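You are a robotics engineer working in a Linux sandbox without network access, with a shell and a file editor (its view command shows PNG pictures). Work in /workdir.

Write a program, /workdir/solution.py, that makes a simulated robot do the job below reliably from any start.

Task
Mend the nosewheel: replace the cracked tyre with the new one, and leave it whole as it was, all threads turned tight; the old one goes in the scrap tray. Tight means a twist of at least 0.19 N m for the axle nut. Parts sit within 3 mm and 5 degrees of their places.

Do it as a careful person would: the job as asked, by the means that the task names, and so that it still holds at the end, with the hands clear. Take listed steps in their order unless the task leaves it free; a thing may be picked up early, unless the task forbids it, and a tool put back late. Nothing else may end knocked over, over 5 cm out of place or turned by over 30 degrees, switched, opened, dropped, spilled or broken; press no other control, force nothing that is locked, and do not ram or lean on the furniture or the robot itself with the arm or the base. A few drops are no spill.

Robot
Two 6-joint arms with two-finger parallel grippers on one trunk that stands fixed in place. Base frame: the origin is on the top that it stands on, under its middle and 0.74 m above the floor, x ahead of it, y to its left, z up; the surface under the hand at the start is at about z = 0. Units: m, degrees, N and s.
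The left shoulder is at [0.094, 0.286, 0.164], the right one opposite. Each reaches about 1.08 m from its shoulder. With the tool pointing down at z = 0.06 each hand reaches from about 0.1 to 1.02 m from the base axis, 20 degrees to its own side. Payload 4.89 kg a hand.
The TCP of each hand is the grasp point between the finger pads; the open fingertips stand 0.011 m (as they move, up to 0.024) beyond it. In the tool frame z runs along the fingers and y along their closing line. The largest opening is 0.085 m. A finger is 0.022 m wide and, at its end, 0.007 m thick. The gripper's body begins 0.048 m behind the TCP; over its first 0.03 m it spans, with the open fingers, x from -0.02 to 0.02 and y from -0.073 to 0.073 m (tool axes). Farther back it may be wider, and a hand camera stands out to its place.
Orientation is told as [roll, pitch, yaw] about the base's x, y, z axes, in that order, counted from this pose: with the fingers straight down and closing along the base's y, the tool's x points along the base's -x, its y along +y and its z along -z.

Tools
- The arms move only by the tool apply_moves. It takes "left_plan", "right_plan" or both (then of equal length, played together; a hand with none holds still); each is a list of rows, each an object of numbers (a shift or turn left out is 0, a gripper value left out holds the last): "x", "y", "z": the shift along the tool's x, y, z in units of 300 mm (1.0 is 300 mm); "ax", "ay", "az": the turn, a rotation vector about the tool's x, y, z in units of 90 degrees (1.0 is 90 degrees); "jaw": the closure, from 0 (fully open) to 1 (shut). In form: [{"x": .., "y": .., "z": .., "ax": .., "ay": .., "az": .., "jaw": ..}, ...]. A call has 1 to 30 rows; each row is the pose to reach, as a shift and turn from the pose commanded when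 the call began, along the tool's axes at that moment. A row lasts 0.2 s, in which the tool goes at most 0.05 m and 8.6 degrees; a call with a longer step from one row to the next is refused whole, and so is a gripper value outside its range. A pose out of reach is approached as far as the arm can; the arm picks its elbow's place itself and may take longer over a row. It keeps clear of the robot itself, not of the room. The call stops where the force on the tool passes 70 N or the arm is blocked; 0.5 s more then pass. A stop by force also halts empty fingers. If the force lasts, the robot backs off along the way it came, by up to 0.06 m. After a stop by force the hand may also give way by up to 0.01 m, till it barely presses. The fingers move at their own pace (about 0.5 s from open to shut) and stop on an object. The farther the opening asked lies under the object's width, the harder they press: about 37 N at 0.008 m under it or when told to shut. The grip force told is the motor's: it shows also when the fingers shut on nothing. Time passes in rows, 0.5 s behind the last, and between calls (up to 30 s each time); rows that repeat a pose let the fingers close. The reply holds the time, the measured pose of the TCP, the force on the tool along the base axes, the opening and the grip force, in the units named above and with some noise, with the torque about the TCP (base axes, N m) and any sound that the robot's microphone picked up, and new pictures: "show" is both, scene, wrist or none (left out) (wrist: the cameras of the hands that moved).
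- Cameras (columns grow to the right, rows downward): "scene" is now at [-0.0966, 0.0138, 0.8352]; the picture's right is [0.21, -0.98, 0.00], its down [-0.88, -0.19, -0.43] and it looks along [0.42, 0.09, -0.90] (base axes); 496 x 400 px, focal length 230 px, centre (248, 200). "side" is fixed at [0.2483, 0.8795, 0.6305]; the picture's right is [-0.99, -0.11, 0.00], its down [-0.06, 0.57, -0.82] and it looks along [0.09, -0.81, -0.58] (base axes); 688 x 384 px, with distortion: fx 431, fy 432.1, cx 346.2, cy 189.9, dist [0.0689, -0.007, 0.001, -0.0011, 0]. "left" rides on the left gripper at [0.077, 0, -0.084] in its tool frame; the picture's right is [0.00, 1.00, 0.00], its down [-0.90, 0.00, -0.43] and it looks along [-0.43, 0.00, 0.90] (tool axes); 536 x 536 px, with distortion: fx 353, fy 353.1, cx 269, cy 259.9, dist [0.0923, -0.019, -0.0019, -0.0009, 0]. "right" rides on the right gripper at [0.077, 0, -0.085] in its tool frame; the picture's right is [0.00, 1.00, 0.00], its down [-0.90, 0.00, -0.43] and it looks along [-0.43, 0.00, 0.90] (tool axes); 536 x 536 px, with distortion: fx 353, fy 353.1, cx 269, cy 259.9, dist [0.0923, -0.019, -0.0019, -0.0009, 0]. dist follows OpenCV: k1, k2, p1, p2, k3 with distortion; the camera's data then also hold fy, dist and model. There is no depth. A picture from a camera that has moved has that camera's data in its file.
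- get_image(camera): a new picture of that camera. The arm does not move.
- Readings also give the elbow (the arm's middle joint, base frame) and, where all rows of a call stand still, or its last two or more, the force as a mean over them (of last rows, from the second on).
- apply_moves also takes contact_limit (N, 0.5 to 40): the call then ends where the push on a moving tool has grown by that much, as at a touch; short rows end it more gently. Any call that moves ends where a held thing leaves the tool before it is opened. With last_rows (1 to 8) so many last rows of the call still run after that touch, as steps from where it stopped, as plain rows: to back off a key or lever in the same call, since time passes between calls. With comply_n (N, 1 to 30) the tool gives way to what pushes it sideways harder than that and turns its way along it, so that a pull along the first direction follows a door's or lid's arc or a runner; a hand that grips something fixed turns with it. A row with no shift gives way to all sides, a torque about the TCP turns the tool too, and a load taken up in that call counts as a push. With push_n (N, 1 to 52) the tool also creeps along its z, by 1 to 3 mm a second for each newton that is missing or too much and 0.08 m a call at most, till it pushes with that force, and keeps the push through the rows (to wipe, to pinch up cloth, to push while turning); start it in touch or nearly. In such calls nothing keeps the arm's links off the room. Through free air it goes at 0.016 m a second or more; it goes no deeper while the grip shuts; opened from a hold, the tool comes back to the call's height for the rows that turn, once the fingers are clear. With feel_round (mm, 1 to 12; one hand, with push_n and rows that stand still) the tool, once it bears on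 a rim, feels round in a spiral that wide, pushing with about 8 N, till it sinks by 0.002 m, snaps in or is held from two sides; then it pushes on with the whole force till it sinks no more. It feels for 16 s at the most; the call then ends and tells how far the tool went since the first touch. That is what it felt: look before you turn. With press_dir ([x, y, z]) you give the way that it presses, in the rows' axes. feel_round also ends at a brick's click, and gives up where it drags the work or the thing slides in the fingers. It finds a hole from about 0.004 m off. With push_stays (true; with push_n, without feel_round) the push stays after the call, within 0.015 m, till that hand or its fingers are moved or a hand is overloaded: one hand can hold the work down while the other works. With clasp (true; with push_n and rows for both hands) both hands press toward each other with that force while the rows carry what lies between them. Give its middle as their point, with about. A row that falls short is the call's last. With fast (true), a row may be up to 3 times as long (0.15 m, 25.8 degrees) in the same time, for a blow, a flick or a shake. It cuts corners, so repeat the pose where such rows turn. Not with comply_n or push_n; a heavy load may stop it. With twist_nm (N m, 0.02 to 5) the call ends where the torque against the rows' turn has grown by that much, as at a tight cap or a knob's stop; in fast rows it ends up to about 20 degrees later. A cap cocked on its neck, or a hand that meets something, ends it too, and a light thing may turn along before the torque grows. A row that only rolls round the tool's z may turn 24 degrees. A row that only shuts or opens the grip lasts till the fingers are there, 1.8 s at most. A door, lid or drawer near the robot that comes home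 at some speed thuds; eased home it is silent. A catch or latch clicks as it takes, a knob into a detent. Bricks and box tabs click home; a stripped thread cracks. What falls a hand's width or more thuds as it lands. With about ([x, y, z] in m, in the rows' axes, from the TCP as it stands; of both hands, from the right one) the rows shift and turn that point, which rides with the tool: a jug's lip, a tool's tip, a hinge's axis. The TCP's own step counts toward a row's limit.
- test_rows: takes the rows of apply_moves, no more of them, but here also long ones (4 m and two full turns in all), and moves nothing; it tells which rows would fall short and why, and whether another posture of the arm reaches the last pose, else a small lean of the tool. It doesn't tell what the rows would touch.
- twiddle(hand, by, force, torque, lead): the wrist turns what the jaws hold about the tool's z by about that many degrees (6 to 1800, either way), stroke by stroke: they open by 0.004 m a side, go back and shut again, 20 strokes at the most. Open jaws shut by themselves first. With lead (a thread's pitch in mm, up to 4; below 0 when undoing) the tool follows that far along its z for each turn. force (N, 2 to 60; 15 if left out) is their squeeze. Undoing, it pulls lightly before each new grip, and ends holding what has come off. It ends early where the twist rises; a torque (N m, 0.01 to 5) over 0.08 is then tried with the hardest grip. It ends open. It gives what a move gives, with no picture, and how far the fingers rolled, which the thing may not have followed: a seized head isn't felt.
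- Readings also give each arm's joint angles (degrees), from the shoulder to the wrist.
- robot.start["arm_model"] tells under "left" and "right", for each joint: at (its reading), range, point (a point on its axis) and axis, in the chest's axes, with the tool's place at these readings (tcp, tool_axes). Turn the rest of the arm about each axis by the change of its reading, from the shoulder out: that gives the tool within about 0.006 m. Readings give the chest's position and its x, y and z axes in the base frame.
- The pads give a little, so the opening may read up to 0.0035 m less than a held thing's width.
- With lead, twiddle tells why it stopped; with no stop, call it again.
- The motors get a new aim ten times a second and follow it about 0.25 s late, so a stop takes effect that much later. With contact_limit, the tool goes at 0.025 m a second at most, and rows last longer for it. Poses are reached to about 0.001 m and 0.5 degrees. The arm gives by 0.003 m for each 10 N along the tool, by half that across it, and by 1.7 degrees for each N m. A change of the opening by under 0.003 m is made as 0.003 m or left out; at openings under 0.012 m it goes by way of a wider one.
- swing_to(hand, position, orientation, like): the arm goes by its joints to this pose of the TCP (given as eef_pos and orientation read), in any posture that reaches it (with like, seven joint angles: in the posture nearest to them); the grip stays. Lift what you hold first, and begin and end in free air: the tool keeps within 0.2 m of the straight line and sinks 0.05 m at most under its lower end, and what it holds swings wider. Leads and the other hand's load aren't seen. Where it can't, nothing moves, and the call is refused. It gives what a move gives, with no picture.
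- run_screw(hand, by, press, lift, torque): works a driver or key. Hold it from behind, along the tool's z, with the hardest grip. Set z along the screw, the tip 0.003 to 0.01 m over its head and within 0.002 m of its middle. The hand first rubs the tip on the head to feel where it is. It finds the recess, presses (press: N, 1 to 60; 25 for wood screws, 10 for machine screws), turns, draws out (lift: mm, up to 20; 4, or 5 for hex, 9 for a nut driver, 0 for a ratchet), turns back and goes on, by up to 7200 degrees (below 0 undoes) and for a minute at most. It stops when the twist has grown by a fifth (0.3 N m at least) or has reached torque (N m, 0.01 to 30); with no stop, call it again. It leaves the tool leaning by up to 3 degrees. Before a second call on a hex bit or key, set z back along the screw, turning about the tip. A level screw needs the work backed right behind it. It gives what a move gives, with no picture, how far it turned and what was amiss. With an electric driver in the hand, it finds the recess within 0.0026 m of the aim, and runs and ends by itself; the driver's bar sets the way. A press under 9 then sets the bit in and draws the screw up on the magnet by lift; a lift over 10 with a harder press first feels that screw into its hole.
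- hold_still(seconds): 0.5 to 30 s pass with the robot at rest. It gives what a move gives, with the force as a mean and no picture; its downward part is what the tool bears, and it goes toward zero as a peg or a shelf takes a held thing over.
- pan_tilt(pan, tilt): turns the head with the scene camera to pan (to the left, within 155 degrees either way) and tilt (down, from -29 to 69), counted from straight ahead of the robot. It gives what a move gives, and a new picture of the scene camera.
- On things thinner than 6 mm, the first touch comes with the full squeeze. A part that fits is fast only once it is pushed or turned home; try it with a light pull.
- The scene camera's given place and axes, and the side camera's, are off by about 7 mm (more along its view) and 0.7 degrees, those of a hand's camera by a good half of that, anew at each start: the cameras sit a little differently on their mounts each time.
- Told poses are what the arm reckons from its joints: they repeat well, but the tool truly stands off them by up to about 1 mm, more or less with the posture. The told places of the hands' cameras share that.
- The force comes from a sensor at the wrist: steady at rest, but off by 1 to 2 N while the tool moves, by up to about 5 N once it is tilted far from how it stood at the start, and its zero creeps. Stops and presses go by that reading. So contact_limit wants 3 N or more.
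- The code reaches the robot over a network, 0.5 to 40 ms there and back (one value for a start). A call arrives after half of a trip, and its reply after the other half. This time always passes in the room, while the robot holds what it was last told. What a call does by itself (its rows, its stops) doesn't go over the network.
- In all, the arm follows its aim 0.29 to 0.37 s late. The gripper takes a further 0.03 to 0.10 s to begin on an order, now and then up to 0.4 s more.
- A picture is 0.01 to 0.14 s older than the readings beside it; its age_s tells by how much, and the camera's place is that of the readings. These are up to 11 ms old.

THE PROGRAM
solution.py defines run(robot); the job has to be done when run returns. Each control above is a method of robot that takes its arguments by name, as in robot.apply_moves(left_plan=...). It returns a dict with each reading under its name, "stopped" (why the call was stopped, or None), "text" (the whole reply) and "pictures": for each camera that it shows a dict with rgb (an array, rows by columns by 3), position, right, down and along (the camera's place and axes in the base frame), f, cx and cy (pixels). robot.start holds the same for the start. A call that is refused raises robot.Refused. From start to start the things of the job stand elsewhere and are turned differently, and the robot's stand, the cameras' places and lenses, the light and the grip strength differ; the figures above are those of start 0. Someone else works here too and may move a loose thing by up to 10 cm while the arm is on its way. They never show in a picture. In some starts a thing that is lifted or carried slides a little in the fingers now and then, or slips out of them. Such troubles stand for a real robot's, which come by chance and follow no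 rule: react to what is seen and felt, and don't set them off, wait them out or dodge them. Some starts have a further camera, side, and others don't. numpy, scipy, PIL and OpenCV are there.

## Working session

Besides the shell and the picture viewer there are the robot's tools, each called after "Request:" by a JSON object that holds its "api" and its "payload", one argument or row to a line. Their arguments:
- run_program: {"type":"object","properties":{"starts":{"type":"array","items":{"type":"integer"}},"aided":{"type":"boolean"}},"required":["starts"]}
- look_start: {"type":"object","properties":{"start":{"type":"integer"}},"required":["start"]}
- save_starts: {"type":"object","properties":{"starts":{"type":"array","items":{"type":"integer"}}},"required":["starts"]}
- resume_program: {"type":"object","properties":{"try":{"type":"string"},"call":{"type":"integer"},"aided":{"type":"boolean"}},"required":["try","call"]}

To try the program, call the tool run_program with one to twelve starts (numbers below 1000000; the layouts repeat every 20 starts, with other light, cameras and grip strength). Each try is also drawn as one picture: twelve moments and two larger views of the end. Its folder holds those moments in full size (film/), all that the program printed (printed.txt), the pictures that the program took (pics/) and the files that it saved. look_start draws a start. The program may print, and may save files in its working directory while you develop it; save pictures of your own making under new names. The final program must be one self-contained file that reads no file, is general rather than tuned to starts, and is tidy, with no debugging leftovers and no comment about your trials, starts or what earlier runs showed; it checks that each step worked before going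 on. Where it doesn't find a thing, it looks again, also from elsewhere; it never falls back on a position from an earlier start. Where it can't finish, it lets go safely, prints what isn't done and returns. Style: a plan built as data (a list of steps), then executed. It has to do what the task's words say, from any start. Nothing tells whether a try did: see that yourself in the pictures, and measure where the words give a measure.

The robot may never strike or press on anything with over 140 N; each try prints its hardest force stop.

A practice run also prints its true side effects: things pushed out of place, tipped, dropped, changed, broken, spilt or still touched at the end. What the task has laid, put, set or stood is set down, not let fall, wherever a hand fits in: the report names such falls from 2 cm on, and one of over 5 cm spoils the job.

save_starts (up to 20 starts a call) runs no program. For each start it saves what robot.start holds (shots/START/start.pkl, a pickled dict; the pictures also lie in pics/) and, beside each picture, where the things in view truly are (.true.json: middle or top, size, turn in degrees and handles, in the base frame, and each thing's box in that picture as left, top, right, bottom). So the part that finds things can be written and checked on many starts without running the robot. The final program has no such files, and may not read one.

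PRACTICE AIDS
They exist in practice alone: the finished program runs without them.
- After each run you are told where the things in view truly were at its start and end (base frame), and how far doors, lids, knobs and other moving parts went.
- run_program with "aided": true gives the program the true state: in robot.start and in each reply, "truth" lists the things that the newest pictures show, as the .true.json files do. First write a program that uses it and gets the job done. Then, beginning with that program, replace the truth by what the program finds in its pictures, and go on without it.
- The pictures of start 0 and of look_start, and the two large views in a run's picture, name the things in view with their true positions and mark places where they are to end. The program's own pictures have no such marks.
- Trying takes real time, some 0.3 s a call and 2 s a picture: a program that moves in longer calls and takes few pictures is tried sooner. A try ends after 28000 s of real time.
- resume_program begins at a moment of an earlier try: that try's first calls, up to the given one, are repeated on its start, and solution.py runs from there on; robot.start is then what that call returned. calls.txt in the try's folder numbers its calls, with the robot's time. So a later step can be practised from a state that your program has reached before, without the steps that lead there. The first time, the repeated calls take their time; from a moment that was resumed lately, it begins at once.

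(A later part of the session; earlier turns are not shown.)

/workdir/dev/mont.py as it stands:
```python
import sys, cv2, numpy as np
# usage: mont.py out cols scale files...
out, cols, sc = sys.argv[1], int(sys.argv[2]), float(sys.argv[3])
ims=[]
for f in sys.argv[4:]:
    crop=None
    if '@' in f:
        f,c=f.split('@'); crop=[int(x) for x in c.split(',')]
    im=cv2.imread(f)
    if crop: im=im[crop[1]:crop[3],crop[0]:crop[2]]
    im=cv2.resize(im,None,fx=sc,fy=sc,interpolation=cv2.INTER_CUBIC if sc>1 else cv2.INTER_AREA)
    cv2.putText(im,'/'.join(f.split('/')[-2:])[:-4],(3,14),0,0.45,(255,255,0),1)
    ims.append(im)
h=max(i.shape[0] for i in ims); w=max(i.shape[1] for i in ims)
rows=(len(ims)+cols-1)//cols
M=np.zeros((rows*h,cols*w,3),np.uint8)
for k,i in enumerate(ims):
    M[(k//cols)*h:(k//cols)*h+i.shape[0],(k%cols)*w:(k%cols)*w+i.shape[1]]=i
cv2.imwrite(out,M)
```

View /workdir/m1.png

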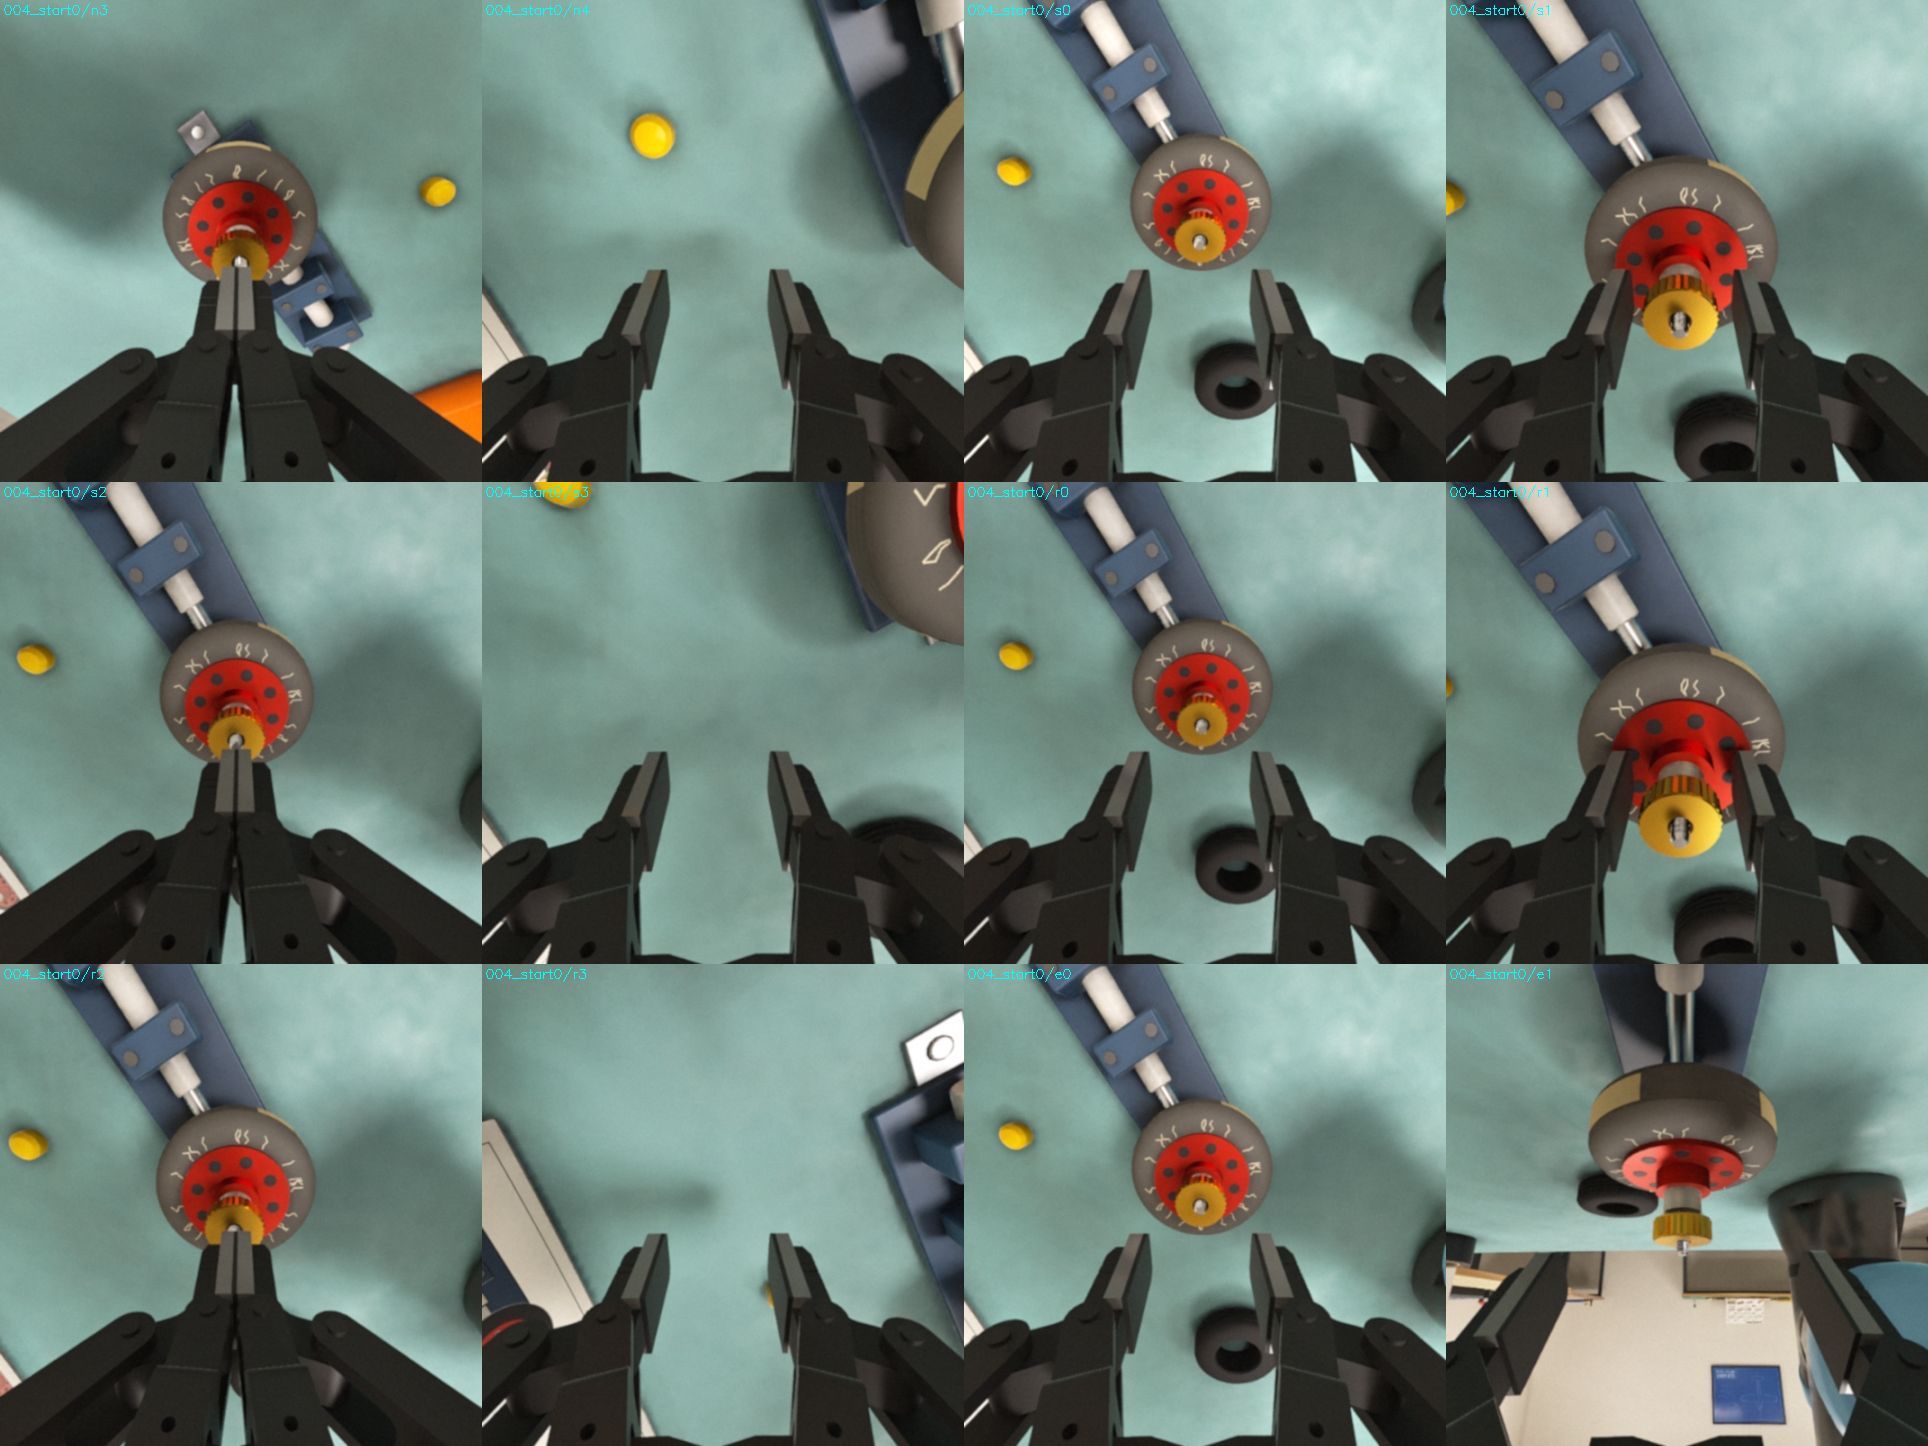

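```bash
cd /workdir && cat > dev/lib0.py <<'EOF'
import numpy as np, cv2, pickle
from scipy.spatial.transform import Rotation as Rot
R0 = np.diag([-1.0, 1.0, -1.0])
def rmat(rpy):
    return Rot.from_euler('xyz', rpy, degrees=True).as_matrix() @ R0
def rpy_of(R):
    return Rot.from_matrix(R @ R0).as_euler('xyz', degrees=True)
def tip(w):
    y = 0.037 - (0.085 - w) / 2
    return 0.011 + np.sqrt(0.0575**2 - y*y) - 0.044
class A:
    def __init__(s, robot, h='right'):
        s.r = robot; s.last = robot.start; s.h = h
        if h+'_eef_pos' not in s.last: s.last = robot.hold_still(seconds=0.5)
        s.cp, s.cR = s.pose()
    def pose(s):
        return np.array(s.last[s.h+'_eef_pos']), rmat(s.last[s.h+'_orientation'])
    @property
    def F(s): return np.array(s.last[s.h+'_force'])
    def play(s, poses, jaw=None, tag='', say=True, **kw):
        rows = []
        for p, R in poses:
            a = s.cR.T @ (np.array(p) - s.cp) / 0.3
            b = (Rot.from_matrix(s.cR.T @ R).as_rotvec(degrees=True) if np.ndim(R) == 2 else np.array([0, 0, R])) / 90
            row = dict(x=a[0], y=a[1], z=a[2], ax=b[0], ay=b[1], az=b[2])
            if jaw is not None: row['jaw'] = np.clip(1 - jaw/0.085, 0, 1)
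            rows.append({k: float(v) for k, v in row.items()})
        s.last = s.r.apply_moves(**{s.h+'_plan': rows}, **kw)
        if s.last['stopped'] or 'out of reach' in s.last['text'] or 'push_n' in kw:
            s.cp, s.cR = s.pose()
        else:
            p, R = poses[-1]
            s.cp = np.array(p, float); s.cR = R if np.ndim(R) == 2 else s.cR @ Rot.from_euler('z', R, degrees=True).as_matrix()
        if say: s.say(tag)
    def go(s, p, R=None, step=0.045, ang=8.0, hold=0, **kw):
        if R is None: R = s.cR
        p = np.array(p, float); p0, Ra = s.cp, s.cR
        w = Rot.from_matrix(Ra.T @ R).as_rotvec()
        n = int(max(1, np.ceil(np.linalg.norm(p-p0)/step), np.ceil(np.degrees(np.linalg.norm(w))/ang)))
        poses = [(p0+(p-p0)*i/n, Ra @ Rot.from_rotvec(w*i/n).as_matrix()) for i in range(1, n+1)]
        poses += [poses[-1]]*hold
        for i in range(0, len(poses), 30):
            s.play(poses[i:i+30], **kw)
            if s.last['stopped']: break
    def up(s, dz, **kw):
        s.go(s.cp+[0, 0, dz], **kw)
    def roll(s, deg, dz=0.0, step=22, **kw):
        n = int(np.ceil(abs(deg)/step))
        s.play([(s.cp+[0, 0, dz*i/n], deg*i/n) for i in range(1, n+1)], tag='roll', **kw)
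    def say(s, tag=''):
        l = s.last; h = s.h
        p = s.pose()[0]
        f = lambda v, n=1: ' '.join(f'{x:.{n}f}' for x in v)
        print(f"{tag} t{l['t']} p[{f(p*1e3)}] e[{f((p-s.cp)*1e3)}] o[{f(l[h+'_orientation'])}] F[{f(l[h+'_force'])}] Mz{l[h+'_moment'][2]} w{l[h+'_opening']*1e3:.1f} g{l[h+'_finger_force']:.0f}", 'STOP '+l['stopped'][:70] if l['stopped'] else '')
        ex = [x for x in l['text'].split('\n') if not x.startswith(('t:', 'left_', 'right_', 'chest', 'head pan')) and 'joints allow' not in x and x != l['stopped']]
        if ex: print('    >>', ' | '.join(ex))
    def grip(s, opening, n=1, **kw):
        s.play([(s.cp, s.cR)]*n, jaw=opening, tag='grip', **kw)
    def snap(s, name, cam=None, names=()):
        cam = cam or s.h
        r = s.r.get_image(camera=cam)
        pic = r['pictures'][cam]
        if name:
            cv2.imwrite(name+'.png', pic['rgb'][:, :, ::-1])
            pickle.dump(dict(pic=pic, read={k: v for k, v in s.last.items() if k != 'pictures'}, truth=r.get('truth')), open(name+'.pkl', 'wb'))
        for t in r.get('truth') or []:
            if t['name'] in names:
                print('      T', t['name'], t.get('centre'), 'yaw', t.get('yaw'), 'tilt', t.get('tilt'), t.get('foot_top_z'), t.get('size'))
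        return pic
def park(robot):
    h = np.radians(150)
    r = robot.swing_to(hand='left', position=[0.06+0.42*np.cos(h), 0.42+0.42*np.sin(h), 0.40], orientation=[0, 0, 150], like=[-150, 0, 0, 90, 90, 90, 0])
    print('park', r['t'], r['left_eef_pos'], r['left_joint angles'], r['stopped'])
    return r
EOF
cat dev/lib0.py > solution.py; cat >> solution.py <<'EOF'
def run(robot):
    a = A(robot)
    X, Y = 0.24, 0.18
    for pan in (150, 90):
        r = robot.pan_tilt(pan=pan, tilt=35); cv2.imwrite(f'room{pan}.png', r['pictures']['scene']['rgb'][:,:,::-1])
    park(robot)
    r = robot.pan_tilt(pan=15, tilt=62); cv2.imwrite(f'room0.png', r['pictures']['scene']['rgb'][:,:,::-1])
    Rd = rmat([0,0,60])
    a.go([0.3, 0.15, 0.33], Rd, say=False)
    a.go([X, Y, 0.18], Rd, jaw=0.04, say=False)
    a.go([X, Y, 0.107+tip(0.018)], Rd, step=0.01)
    a.grip(0)
    a.go([X, Y, 0.15], Rd, step=0.002)
    a.go([0.36, 0.1, 0.17], Rd, say=False)
    a.go([0.36, 0.1, 0.035], Rd, say=False)
    a.go([0.36, 0.1, 0.02], Rd, step=0.002, contact_limit=4)
    a.grip(0.04, say=False)
    a.go([0.36, 0.1, 0.17], Rd, say=False)
    a.go([X, Y, 0.17], Rd, say=False)
    a.go([X, Y, 0.0955+tip(0.027)], Rd, step=0.01)
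    a.roll(160)
    for i in range(16):
        a.grip(0.0, say=False)
        a.roll(-320, 0.001*320/360)
        a.up(0.003, hold=2, tag='pull')
        a.snap(None, names=['axle nut'])
        if a.F[2] > -2.5: break
        a.up(-0.003, say=False)
        a.grip(0.036, say=False)
        a.roll(320, say=False)
    a.snap('n2')
    a.go([X, Y, 0.16], step=0.005)
    a.snap('n3', names=['axle nut'])
    a.roll(160, say=False)
    a.go([0.36, 0.16, 0.17], Rd, say=False)
    a.go([0.36, 0.16, 0.035], Rd, say=False)
    a.go([0.36, 0.16, 0.02], Rd, step=0.002, contact_limit=4)
    a.grip(0.04, say=False)
    a.go([0.36, 0.16, 0.08], Rd, say=False)
    a.snap('n4')
    for name, w, zt, y in (('s', 0.018, 0.0855, 0.22), ('r', 0.024, 0.0755, 0.02)):
        a.go([*a.cp[:2], 0.17], Rd, say=False)
        a.go([X, Y, 0.17], Rd, say=False)
        a.snap(name+'0')
        a.go([X, Y, zt+tip(w)], Rd, step=0.01)
        a.snap(name+'1')
        a.grip(0.0)
        for i in range(2):
            a.up(0.002, hold=2, tag='pull')
        a.go([X, Y, 0.18], Rd, step=0.005)
        a.snap(name+'2')
        a.go([0.36, y, 0.18], Rd, say=False)
        a.go([0.36, y, 0.05], Rd, say=False)
        a.go([0.36, y, 0.02], Rd, step=0.002, contact_limit=4)
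        a.grip(0.04, say=False)
        a.go([0.36, y, 0.08], Rd, say=False)
        a.snap(name+'3')
    a.go([*a.cp[:2], 0.17], Rd, say=False)
    a.go([X, Y, 0.17], Rd, say=False)
    a.snap('e0')
    a.go([0.24, 0.15, 0.13], rmat([0,-45,90]), jaw=0.085, say=False)
    a.snap('e1')
    a.go([X, Y, 0.17], Rd, say=False)
    print('.'*1500)
EOF
```

```text
(no output)
```

Request:
{"api": "run_program", "payload": {
  "starts": [0],
  "aided": true
}}

```text
start 0: the program ran to its end; ended at 168 s after 111 calls; force stops 0; side effects: none; picture: runs/005_start0/film.png
truly, at the start (base frame, m): tyre middle [0.316, 0.383, 0.014], turned 31.0 degrees; outer rim middle [0.24, 0.18, 0.07], turned -90.0 degrees; axle spacer middle [0.24, 0.18, 0.089], turned -90.0 degrees; axle nut middle [0.24, 0.18, 0.099], turned -90.0 degrees; axle cap middle [0.24, 0.18, 0.113], turned -90.0 degrees; cracked tyre middle [0.24, 0.18, 0.057], turned -90.0 degrees; scrap tray top [0.27, -0.17, 0.004], turned -90.0 degrees; leaflet middle [0.589, 0.102, 0.133], turned -108.0 degrees; duct tape middle [0.69, 0.63, 0.024], turned -78.0 degrees
truly, at the end (base frame, m): inner rim middle [0.24, 0.18, 0.049], turned -90.0 degrees; tyre middle [0.316, 0.383, 0.014], turned 31.0 degrees; outer rim middle [0.359, 0.02, 0.014], turned -90.0 degrees; axle spacer middle [0.359, 0.22, 0.005], turned -90.0 degrees; axle nut middle [0.36, 0.161, 0.005], turned -167.0 degrees; axle cap middle [0.36, 0.1, 0.008], turned -89.0 degrees; cracked tyre middle [0.24, 0.18, 0.057], turned -90.0 degrees; scrap tray top [0.27, -0.17, 0.004], turned -90.0 degrees; leaflet middle [0.589, 0.102, 0.133], turned -108.0 degrees; scrap tray middle [0.27, -0.17, 0.015], turned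 -90.0 degrees
.3 180.0 114.3] e[0.3 0.0 0.4] o[0.0 0.0 60.1] F[0.4 0.4 0.1] Mz-0.01 w18.0 g37 
 t133.6 p[239.9 179.8 179.7] e[-0.1 -0.2 -0.3] o[0.0 0.0 60.1] F[0.3 -0.3 0.1] Mz0.0 w18.0 g37 
 t139.7 p[360.0 220.2 26.3] e[0.0 0.0 0.0] o[0.0 0.0 60.1] F[0.7 0.2 1.3] Mz0.0 w18.0 g37 STOP stopped in row 15 (right hand): the force on the tool changed by as mu
 t146.8 p[240.0 180.0 99.6] e[0.0 0.0 -0.0] o[0.0 0.0 60.1] F[-0.4 -0.1 0.5] Mz0.0 w40.1 g0 
grip t147.9 p[240.1 180.0 99.6] e[0.1 0.0 -0.0] o[-0.1 0.0 60.1] F[0.1 -0.3 1.0] Mz0.0 w25.9 g37 
pull t149.2 p[240.1 179.8 101.4] e[0.1 -0.2 -0.2] o[0.0 0.0 60.1] F[-0.1 -0.8 0.1] Mz0.0 w25.9 g37 
pull t150.5 p[240.2 179.9 103.1] e[0.2 -0.1 -0.5] o[0.0 0.0 60.1] F[-0.1 -0.7 0.2] Mz-0.01 w25.9 g37 
 t154.4 p[240.0 179.6 180.3] e[0.0 -0.4 0.3] o[0.0 0.0 60.1] F[0.6 0.1 -0.3] Mz-0.01 w25.9 g37 
 t159.1 p[359.8 19.5 42.7] e[0.0 0.0 0.0] o[0.0 0.0 60.1] F[0.3 -0.3 0.7] Mz0.02 w25.9 g36 STOP stopped in row 6 (right hand): the force on the tool changed by as muc
..........................................................................................................................................................................................................................................................................................................................................................................................................................................................................................................................................................................................................................................................................................................................................................................................................................................................................................................................................................................................................................................................................................................................................................................................................................................................................................................................................................................................................................................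..................................................................................................................
```

```bash
cd /workdir; R=$(ls -d runs/* | tail -1); grep -v '^\.\.\.' $R/printed.txt | cut -c1-170 ; tail -1 $R/calls.txt; python3 dev/mont.py m1.png 5 0.75 $R/room*.png $R/n[34].png $R/s[0-3].png $R/r[0-3].png $R/e[01].png
```

```text
park 8.3 [-0.3035, 0.6302, 0.4001] [-168.6, -12.1, 0.0, 93.0, 80.9, 90.0, -18.6] None
 t15.6 p[240.2 180.5 131.4] e[0.2 0.5 0.0] o[0.0 -0.1 59.9] F[0.8 0.0 0.6] Mz0.02 w40.3 g0 
grip t16.7 p[240.8 180.1 131.7] e[0.8 0.1 0.3] o[0.0 -0.2 59.8] F[2.5 -1.7 0.9] Mz-0.01 w18.5 g36 
 t19.4 p[240.6 180.2 150.2] e[0.6 0.2 0.2] o[0.0 -0.1 59.9] F[-0.7 -0.5 -0.3] Mz-0.02 w18.5 g36 
    >> heard: pop
 t24.5 p[360.3 100.2 25.8] e[0.0 0.0 0.0] o[0.0 -0.1 59.9] F[0.9 -0.6 1.1] Mz0.01 w18.5 g36 STOP stopped in row 8 (right hand): the force on the tool changed by as muc
 t30.4 p[239.7 179.9 119.3] e[-0.3 -0.1 -0.1] o[0.0 -0.1 59.9] F[-0.3 -0.2 0.4] Mz0.03 w40.3 g0 
roll t32.7 p[239.7 180.0 119.1] e[-0.3 0.0 -0.3] o[0.1 0.0 -100.0] F[0.2 -0.6 0.1] Mz0.0 w40.3 g0 
roll t37.5 p[240.8 180.0 120.3] e[0.8 0.0 -0.0] o[0.2 0.0 -139.8] F[3.0 0.8 0.5] Mz-0.02 w26.4 g37 
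pull t38.8 p[240.8 179.9 120.3] e[0.8 -0.1 -3.0] o[0.2 0.1 -139.6] F[3.9 2.6 -6.8] Mz-0.02 w26.4 g37 
      T axle nut [0.24, 0.18, 0.1] yaw -129.0 tilt 0 [0.095, 0.105] [0.027, 0.027, 0.01]
roll t49.3 p[240.6 179.6 121.1] e[0.6 -0.4 -0.1] o[0.1 -0.1 -140.3] F[2.0 -3.9 0.7] Mz-0.02 w26.9 g37 
pull t50.6 p[240.6 179.6 121.1] e[0.6 -0.4 -3.1] o[0.1 -0.1 -140.1] F[2.9 -1.8 -6.3] Mz-0.02 w26.9 g37 
      T axle nut [0.24, 0.18, 0.101] yaw -169.0 tilt 0 [0.096, 0.106] [0.027, 0.027, 0.01]
roll t61.1 p[240.6 179.9 121.7] e[0.6 -0.1 -0.4] o[0.2 0.2 -139.8] F[2.9 0.9 0.3] Mz-0.02 w26.4 g36 
pull t62.4 p[240.6 179.9 121.7] e[0.6 -0.1 -3.4] o[0.3 0.2 -139.6] F[3.8 2.4 -6.8] Mz-0.02 w26.4 g37 
      T axle nut [0.24, 0.18, 0.102] yaw 151.0 tilt 0 [0.097, 0.107] [0.027, 0.027, 0.01]
roll t72.9 p[240.5 179.6 123.1] e[0.5 -0.4 0.1] o[0.1 0.0 -140.2] F[2.2 -3.1 0.6] Mz-0.02 w26.4 g37 
pull t74.2 p[240.5 179.6 123.1] e[0.5 -0.4 -2.9] o[0.1 -0.1 -140.0] F[3.1 -1.7 -6.4] Mz-0.03 w26.4 g37 
      T axle nut [0.24, 0.18, 0.102] yaw 112.0 tilt 0 [0.097, 0.107] [0.027, 0.027, 0.01]
roll t84.8 p[240.9 180.2 123.8] e[0.9 0.2 -0.1] o[0.1 0.1 -139.8] F[3.7 0.5 0.8] Mz-0.02 w26.9 g37 
pull t86.1 p[240.9 180.1 123.8] e[0.9 0.1 -3.1] o[-0.1 0.2 -139.6] F[4.9 1.2 -6.2] Mz-0.01 w26.9 g37 
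      T axle nut [0.24, 0.18, 0.103] yaw 73.0 tilt 0 [0.098, 0.108] [0.027, 0.027, 0.01]
roll t96.6 p[240.6 179.5 124.7] e[0.6 -0.5 -0.1] o[0.1 0.0 -140.1] F[2.8 -4.4 1.3] Mz-0.03 w26.9 g36 
pull t97.8 p[240.6 179.5 124.7] e[0.6 -0.5 -3.1] o[0.0 0.0 -139.9] F[3.5 -2.9 -5.6] Mz0.0 w26.9 g37 
      T axle nut [0.24, 0.18, 0.104] yaw 32.0 tilt 0 [0.099, 0.109] [0.027, 0.027, 0.01]
roll t108.8 p[240.6 180.1 125.3] e[0.6 0.1 -0.4] o[0.3 0.1 -139.7] F[2.1 -0.3 -0.3] Mz-0.01 w26.4 g37 
pull t110.1 p[240.5 179.8 127.8] e[0.5 -0.2 -0.9] o[0.3 0.1 -139.6] F[2.7 0.3 -1.4] Mz-0.01 w26.4 g37 
      T axle nut [0.239, 0.18, 0.107] yaw -7.0 tilt 0 [0.102, 0.113] [0.027, 0.027, 0.01]
 t112.2 p[239.7 179.9 159.5] e[-0.3 -0.1 -0.5] o[0.3 -0.1 -139.8] F[-0.3 0.1 0.1] Mz-0.01 w26.4 g37 
      T axle nut [0.239, 0.18, 0.139] yaw -7.0 tilt 0 [0.134, 0.144] [0.027, 0.027, 0.01]
 t119.4 p[359.7 160.3 25.2] e[0.0 0.0 0.0] o[0.0 0.0 60.1] F[1.2 -0.5 1.5] Mz0.01 w26.4 g37 STOP stopped in row 8 (right hand): the force on the tool changed by as muc
 t126.4 p[240.1 180.2 110.3] e[0.1 0.2 0.4] o[0.0 0.0 60.1] F[0.4 -0.3 0.4] Mz0.0 w40.3 g0 
grip t127.5 p[240.1 180.1 110.3] e[0.1 0.1 0.4] o[0.0 0.0 60.1] F[1.0 -1.0 0.9] Mz0.0 w18.0 g37 
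pull t128.8 p[240.3 180.0 112.1] e[0.3 0.0 0.2] o[0.0 0.0 60.1] F[-0.1 0.0 0.1] Mz0.01 w18.0 g37 
pull t130.1 p[240.3 180.0 114.3] e[0.3 0.0 0.4] o[0.0 0.0 60.1] F[0.4 0.4 0.1] Mz-0.01 w18.0 g37 
 t133.6 p[239.9 179.8 179.7] e[-0.1 -0.2 -0.3] o[0.0 0.0 60.1] F[0.3 -0.3 0.1] Mz0.0 w18.0 g37 
 t139.7 p[360.0 220.2 26.3] e[0.0 0.0 0.0] o[0.0 0.0 60.1] F[0.7 0.2 1.3] Mz0.0 w18.0 g37 STOP stopped in row 15 (right hand): the force on the tool changed by as mu
 t146.8 p[240.0 180.0 99.6] e[0.0 0.0 -0.0] o[0.0 0.0 60.1] F[-0.4 -0.1 0.5] Mz0.0 w40.1 g0 
grip t147.9 p[240.1 180.0 99.6] e[0.1 0.0 -0.0] o[-0.1 0.0 60.1] F[0.1 -0.3 1.0] Mz0.0 w25.9 g37 
pull t149.2 p[240.1 179.8 101.4] e[0.1 -0.2 -0.2] o[0.0 0.0 60.1] F[-0.1 -0.8 0.1] Mz0.0 w25.9 g37 
pull t150.5 p[240.2 179.9 103.1] e[0.2 -0.1 -0.5] o[0.0 0.0 60.1] F[-0.1 -0.7 0.2] Mz-0.01 w25.9 g37 
 t154.4 p[240.0 179.6 180.3] e[0.0 -0.4 0.3] o[0.0 0.0 60.1] F[0.6 0.1 -0.3] Mz-0.01 w25.9 g37 
 t159.1 p[359.8 19.5 42.7] e[0.0 0.0 0.0] o[0.0 0.0 60.1] F[0.3 -0.3 0.7] Mz0.02 w25.9 g36 STOP stopped in row 6 (right hand): the force on the tool changed by as muc
111 168.4 s apply_moves
```

View /workdir/m1.png

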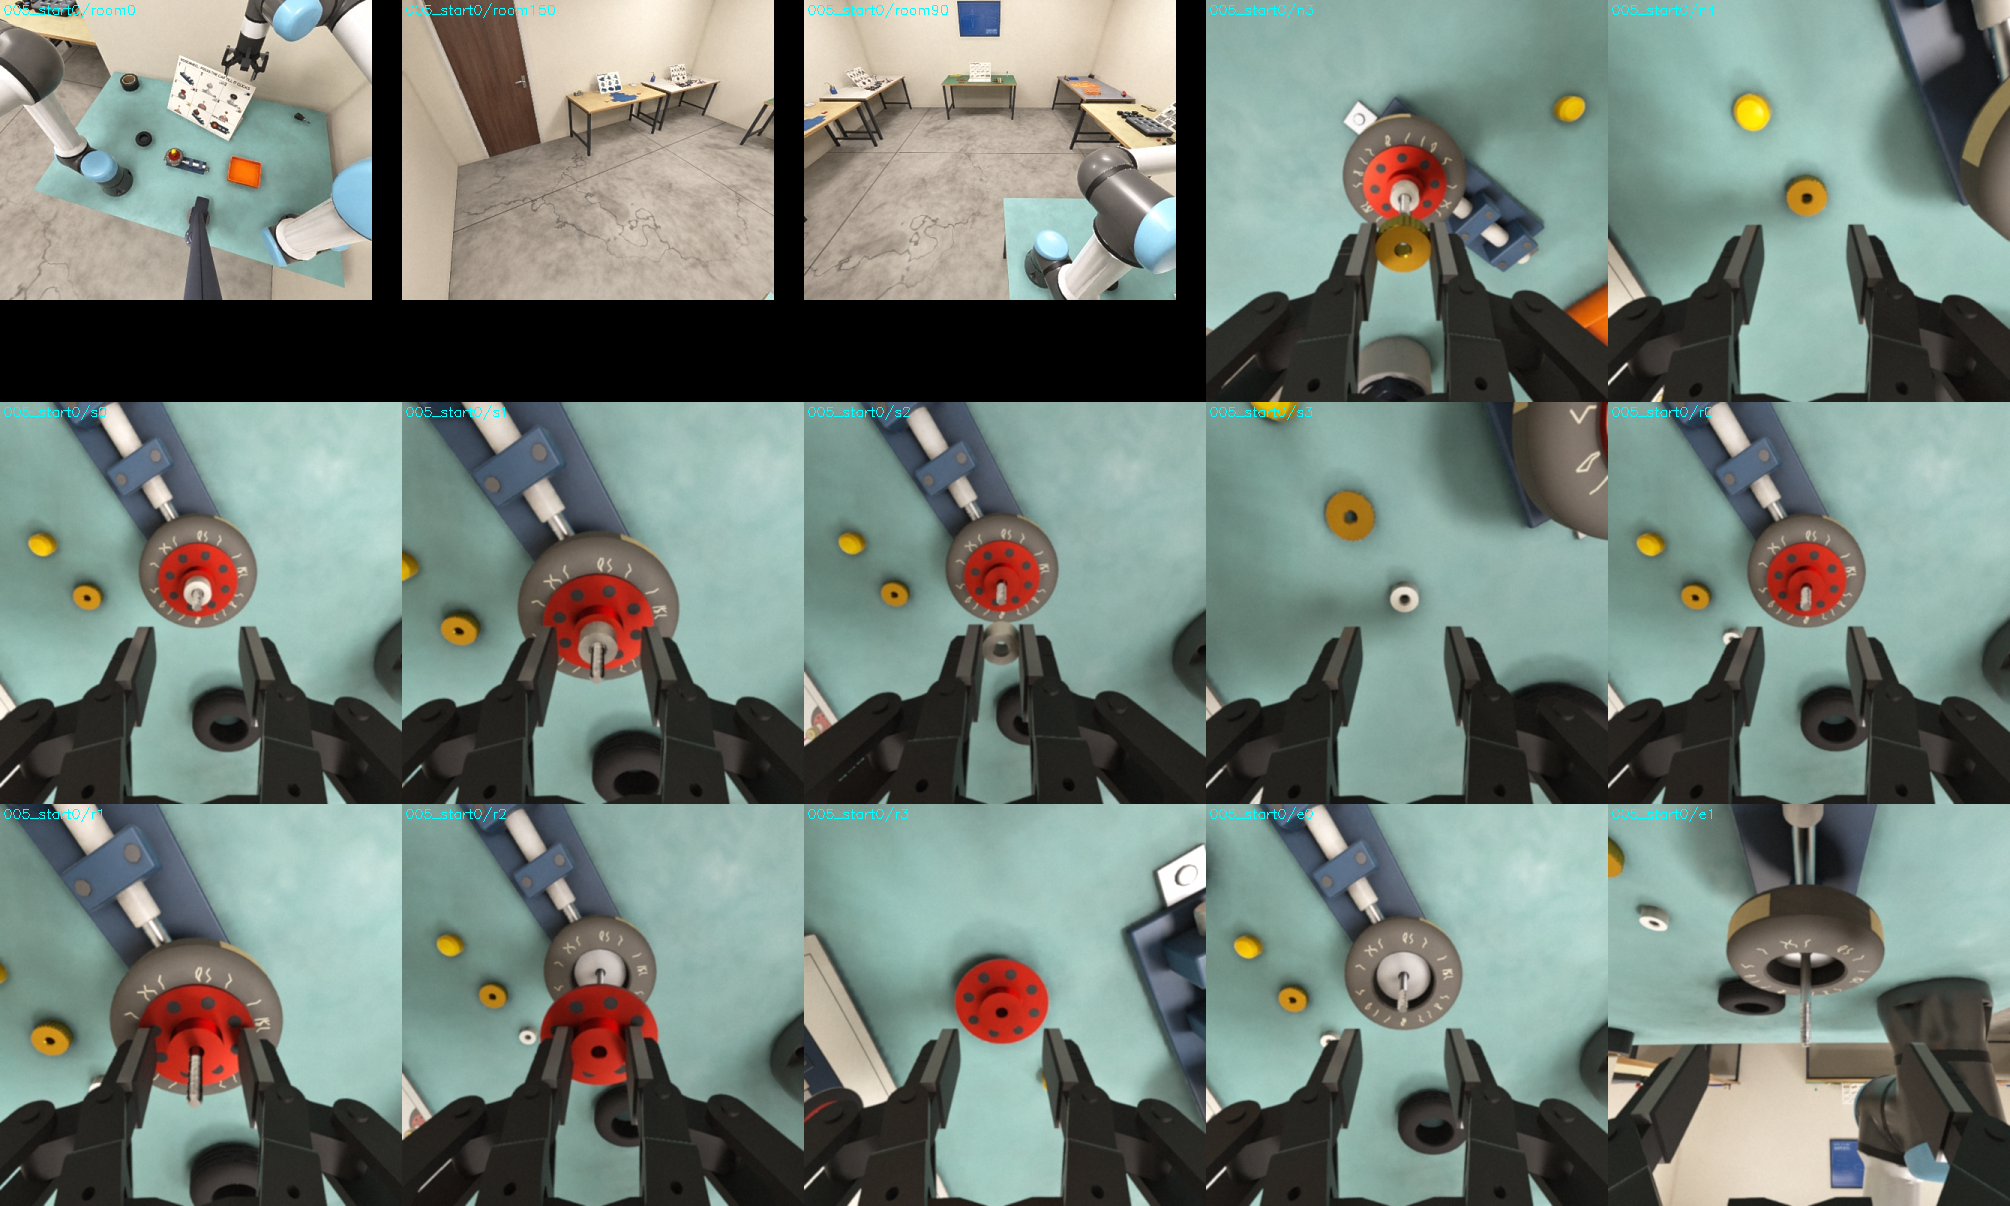

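```bash
cd /workdir && cat dev/lib0.py > solution.py; cat >> solution.py <<'EOF'
def run(robot):
    a = A(robot)
    X, Y = 0.24, 0.18
    Rd = rmat([0,0,60])
    T = ['cracked tyre', 'inner rim']
    a.go([X, Y, 0.16], Rd, jaw=0.014)
    a.snap('a0', names=T)
    a.go([X, Y, 0.07], Rd, step=0.003, contact_limit=4)
    a.up(0.001)
    a.snap('a1', names=T)
    for w in (0.022, 0.026, 0.030, 0.034, 0.04):
        a.grip(w, n=2)
    a.snap('a2', names=T)
    for i in range(4):
        a.up(0.002, hold=2, tag='pull')
    a.snap('a3', names=T)
    a.up(0.02, step=0.002)
    a.snap('a4', names=T)
    a.up(0.045, step=0.005)
    a.snap('a5', names=T)
    a.snap('a6', 'side')
    print('.'*1500)
EOF
cat > dev/show.sh <<'EOF'
#!/bin/bash
# show.sh cols scale patterns...
cd /workdir; R=$(ls -d runs/* | tail -1); echo $R; grep -v '^\.\.\.' $R/printed.txt | cut -c1-${W:-170}; tail -1 $R/calls.txt
if [ $# -gt 0 ]; then c=$1; s=$2; shift; shift; F=""; for p in "$@"; do F="$F $(ls $R/$p)"; done; python3 dev/mont.py m1.png $c $s $F; fi
EOF
chmod +x dev/show.sh; sed -i "s/print('.'\*1500)/print('.'*10+' '*1500+'.')/" solution.py
```

```text
(no output)
```

Request:
{"api": "resume_program", "payload": {
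  "try": "runs/005_start0",
  "call": 111,
  "aided": true
}}

```text
start 0: the program ran to its end; ended at 193 s after 21 calls; force stops 0; side effects: gear worn is still touched; picture: runs/006_start0/film.png
truly, at the start (base frame, m): tyre middle [0.316, 0.383, 0.014], turned 31.0 degrees; outer rim middle [0.24, 0.18, 0.07], turned -90.0 degrees; axle spacer middle [0.24, 0.18, 0.089], turned -90.0 degrees; axle nut middle [0.24, 0.18, 0.099], turned -90.0 degrees; axle cap middle [0.24, 0.18, 0.113], turned -90.0 degrees; cracked tyre middle [0.24, 0.18, 0.057], turned -90.0 degrees; scrap tray top [0.27, -0.17, 0.004], turned -90.0 degrees; leaflet middle [0.589, 0.102, 0.133], turned -108.0 degrees; duct tape middle [0.69, 0.63, 0.024], turned -78.0 degrees
truly, at the end (base frame, m): inner rim middle [0.24, 0.18, 0.049], turned -91.0 degrees; tyre middle [0.316, 0.383, 0.014], turned 31.0 degrees; outer rim middle [0.359, 0.02, 0.014], turned -90.0 degrees; axle spacer middle [0.359, 0.22, 0.005], turned -90.0 degrees; axle nut middle [0.36, 0.161, 0.005], turned -167.0 degrees; axle cap middle [0.36, 0.1, 0.008], turned -89.0 degrees; cracked tyre middle [0.24, 0.181, 0.124], turned -90.0 degrees; scrap tray top [0.27, -0.17, 0.004], turned -90.0 degrees; leaflet middle [0.589, 0.102, 0.133], turned -108.0 degrees; scrap tray middle [0.27, -0.17, 0.015], turned -90.0 degrees
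.9] F[0.2 -0.6 2.6] Mz-0.02 w40.8 g0 
pull t186.3 p[239.9 180.6 87.6] e[-0.1 0.2 -0.5] o[0.2 -0.2 59.9] F[0.3 -1.0 -0.4] Mz0.0 w41.3 g0 
pull t187.6 p[240.1 180.6 89.7] e[0.1 0.2 -0.4] o[0.2 -0.2 59.9] F[0.2 -0.7 -0.7] Mz-0.03 w41.3 g0 
      T inner rim [0.24, 0.18, 0.049] yaw -91.0 tilt 0 [0.04, 0.057] [0.058, 0.058, 0.017]
      T cracked tyre [0.24, 0.181, 0.059] yaw -91.0 tilt 0 [0.045, 0.073] [0.09, 0.09, 0.028]
 t190.5 p[240.1 180.0 109.5] e[0.1 -0.4 -0.6] o[0.2 -0.2 59.9] F[-0.4 -0.3 -1.0] Mz-0.02 w41.3 g0 
      T inner rim [0.24, 0.18, 0.049] yaw -91.0 tilt 0 [0.04, 0.057] [0.058, 0.058, 0.017]
      T cracked tyre [0.24, 0.181, 0.079] yaw -90.0 tilt 1 [0.065, 0.094] [0.09, 0.09, 0.028]
 t193.1 p[239.9 180.2 154.8] e[-0.1 -0.2 -0.3] o[0.2 -0.2 59.9] F[0.0 -0.1 -0.8] Mz0.0 w41.3 g0 
      T inner rim [0.24, 0.18, 0.049] yaw -91.0 tilt 0 [0.04, 0.057] [0.058, 0.058, 0.017]
      T cracked tyre [0.24, 0.181, 0.124] yaw -90.0 tilt 1 [0.109, 0.139] [0.09, 0.09, 0.028]
..........                                                                                                                                                                                                                                                                                                                                                                                                                                                                                                                                                                                                                                                                                                                                                                                                                                                                                                                                                                                                                                                                                                                                                                                                                                                                                                                                                                                                                                                          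                                                                                                  .
```

```bash
cd /workdir; dev/show.sh 4 0.75 'a?.png'
```

```text
runs/006_start0
 t169.3 p[240.7 180.3 160.2] e[0.7 0.3 0.2] o[0.2 -0.2 59.9] F[0.5 -0.3 0.3] Mz-0.01 w13.7 g0 
      T inner rim [0.24, 0.18, 0.049] yaw -90.0 tilt 0 [0.04, 0.057] [0.058, 0.058, 0.017]
      T cracked tyre [0.24, 0.18, 0.057] yaw -90.0 tilt 0 [0.043, 0.071] [0.09, 0.09, 0.028]
 t175.6 p[240.0 180.4 81.1] e[0.0 0.0 0.0] o[0.1 -0.2 59.9] F[-0.4 -0.5 1.0] Mz0.03 w13.7 g0 STOP stopped in row 29 (right hand): the force on the tool changed by as mu
 t176.5 p[240.1 180.4 81.9] e[0.1 0.0 -0.2] o[0.2 -0.2 59.9] F[-0.2 -0.5 0.2] Mz0.01 w13.7 g0 
      T inner rim [0.24, 0.18, 0.049] yaw -90.0 tilt 0 [0.04, 0.057] [0.058, 0.058, 0.017]
      T cracked tyre [0.24, 0.18, 0.057] yaw -90.0 tilt 0 [0.043, 0.071] [0.09, 0.09, 0.028]
grip t177.8 p[240.1 180.4 82.1] e[0.1 0.0 0.0] o[0.2 -0.2 59.9] F[-0.2 -1.2 0.7] Mz0.01 w22.3 g0 
grip t178.9 p[240.1 180.4 82.0] e[0.1 0.0 -0.1] o[0.2 -0.2 59.9] F[-0.2 -0.8 0.2] Mz0.01 w26.9 g0 
grip t180.0 p[240.1 180.4 81.9] e[0.1 0.0 -0.2] o[0.2 -0.2 59.9] F[-0.3 -1.0 -0.2] Mz0.01 w30.5 g0 
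grip t181.1 p[240.0 180.4 81.7] e[0.0 0.0 -0.4] o[0.2 -0.2 59.9] F[-0.4 -0.9 0.3] Mz0.01 w36.0 g0 
grip t182.4 p[240.1 180.6 82.6] e[0.1 0.2 0.5] o[0.2 -0.2 59.9] F[0.5 -1.0 2.9] Mz0.01 w41.5 g0 
      T inner rim [0.24, 0.18, 0.049] yaw -91.0 tilt 0 [0.04, 0.057] [0.058, 0.058, 0.017]
      T cracked tyre [0.241, 0.181, 0.057] yaw -91.0 tilt 0 [0.043, 0.071] [0.09, 0.09, 0.028]
pull t183.7 p[240.1 180.5 84.4] e[0.1 0.1 0.3] o[0.3 -0.2 59.9] F[0.3 -1.3 2.5] Mz-0.02 w41.5 g0 
pull t185.0 p[240.1 180.6 87.0] e[0.1 0.2 0.9] o[0.2 -0.2 59.9] F[0.2 -0.6 2.6] Mz-0.02 w40.8 g0 
pull t186.3 p[239.9 180.6 87.6] e[-0.1 0.2 -0.5] o[0.2 -0.2 59.9] F[0.3 -1.0 -0.4] Mz0.0 w41.3 g0 
pull t187.6 p[240.1 180.6 89.7] e[0.1 0.2 -0.4] o[0.2 -0.2 59.9] F[0.2 -0.7 -0.7] Mz-0.03 w41.3 g0 
      T inner rim [0.24, 0.18, 0.049] yaw -91.0 tilt 0 [0.04, 0.057] [0.058, 0.058, 0.017]
      T cracked tyre [0.24, 0.181, 0.059] yaw -91.0 tilt 0 [0.045, 0.073] [0.09, 0.09, 0.028]
 t190.5 p[240.1 180.0 109.5] e[0.1 -0.4 -0.6] o[0.2 -0.2 59.9] F[-0.4 -0.3 -1.0] Mz-0.02 w41.3 g0 
      T inner rim [0.24, 0.18, 0.049] yaw -91.0 tilt 0 [0.04, 0.057] [0.058, 0.058, 0.017]
      T cracked tyre [0.24, 0.181, 0.079] yaw -90.0 tilt 1 [0.065, 0.094] [0.09, 0.09, 0.028]
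 t193.1 p[239.9 180.2 154.8] e[-0.1 -0.2 -0.3] o[0.2 -0.2 59.9] F[0.0 -0.1 -0.8] Mz0.0 w41.3 g0 
      T inner rim [0.24, 0.18, 0.049] yaw -91.0 tilt 0 [0.04, 0.057] [0.058, 0.058, 0.017]
      T cracked tyre [0.24, 0.181, 0.124] yaw -90.0 tilt 1 [0.109, 0.139] [0.09, 0.09, 0.028]
132 193.1 s get_image
```

View /workdir/m1.png

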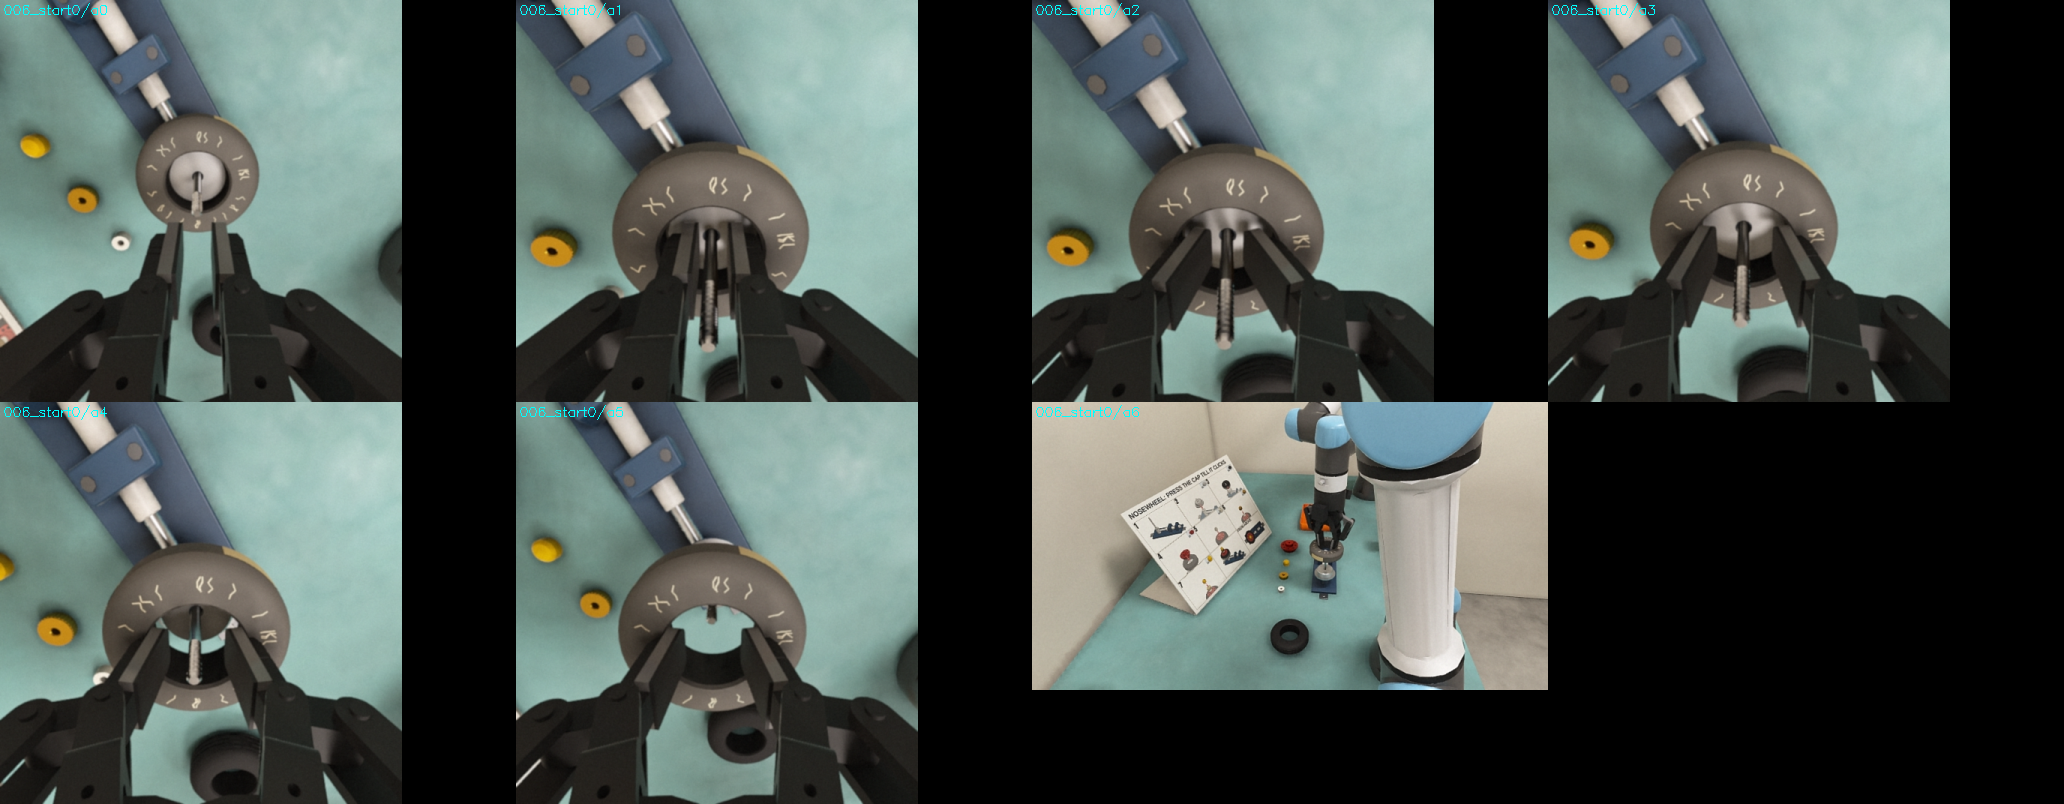

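```bash
cd /workdir && cat dev/lib0.py > solution.py; cat >> solution.py <<'EOF'
def run(robot):
    a = A(robot)
    X, Y = 0.24, 0.18
    Rd = rmat([0,0,60])
    T = ['cracked tyre']
    a.up(0.03)
    a.go([0.27, -0.17, 0.18], Rd)
    a.snap('a0', names=T)
    a.go([0.27, -0.17, 0.07], Rd)
    a.go([0.27, -0.17, 0.03], Rd, step=0.003, contact_limit=3)
    a.snap('a1', names=T)
    a.grip(0.014)
    a.go([0.27, -0.17, 0.18], Rd, say=False)
    a.snap('a2', names=T)
    T = ['tyre']
    a.go([0.316, 0.383, 0.18], Rd, say=False)
    for k, w in enumerate((0.031, 0.035, 0.041, 0.05, 0.065)):
        a.go([0.316, 0.383, 0.08], Rd, say=False)
        a.go([0.316, 0.383, 0.015+0.0245], Rd, step=0.01)
        a.grip(w, n=2)
        a.up(0.015, step=0.003, hold=3)
        a.snap(f'b{k}', names=T)
        a.last = robot.hold_still(seconds=15); a.say('hold')
        a.snap(None, names=T)
        p = a.cp.copy()
        a.play([(p+[0,0,0.045*(i%2)], a.cR) for i in range(1,9)] + [(p+[0.04*(i%2),0,0], a.cR) for i in range(1,9)], tag='shake')
        a.snap(None, names=T)
        a.go([0.316, 0.383, 0.035], Rd, step=0.003, contact_limit=3)
        a.grip(0.014, say=False)
    a.go([0.316, 0.383, 0.08], Rd, say=False)
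    a.snap('a3', names=T)
    print('.'*10+' '*1500+'.')
EOF
```

```text
(no output)
```

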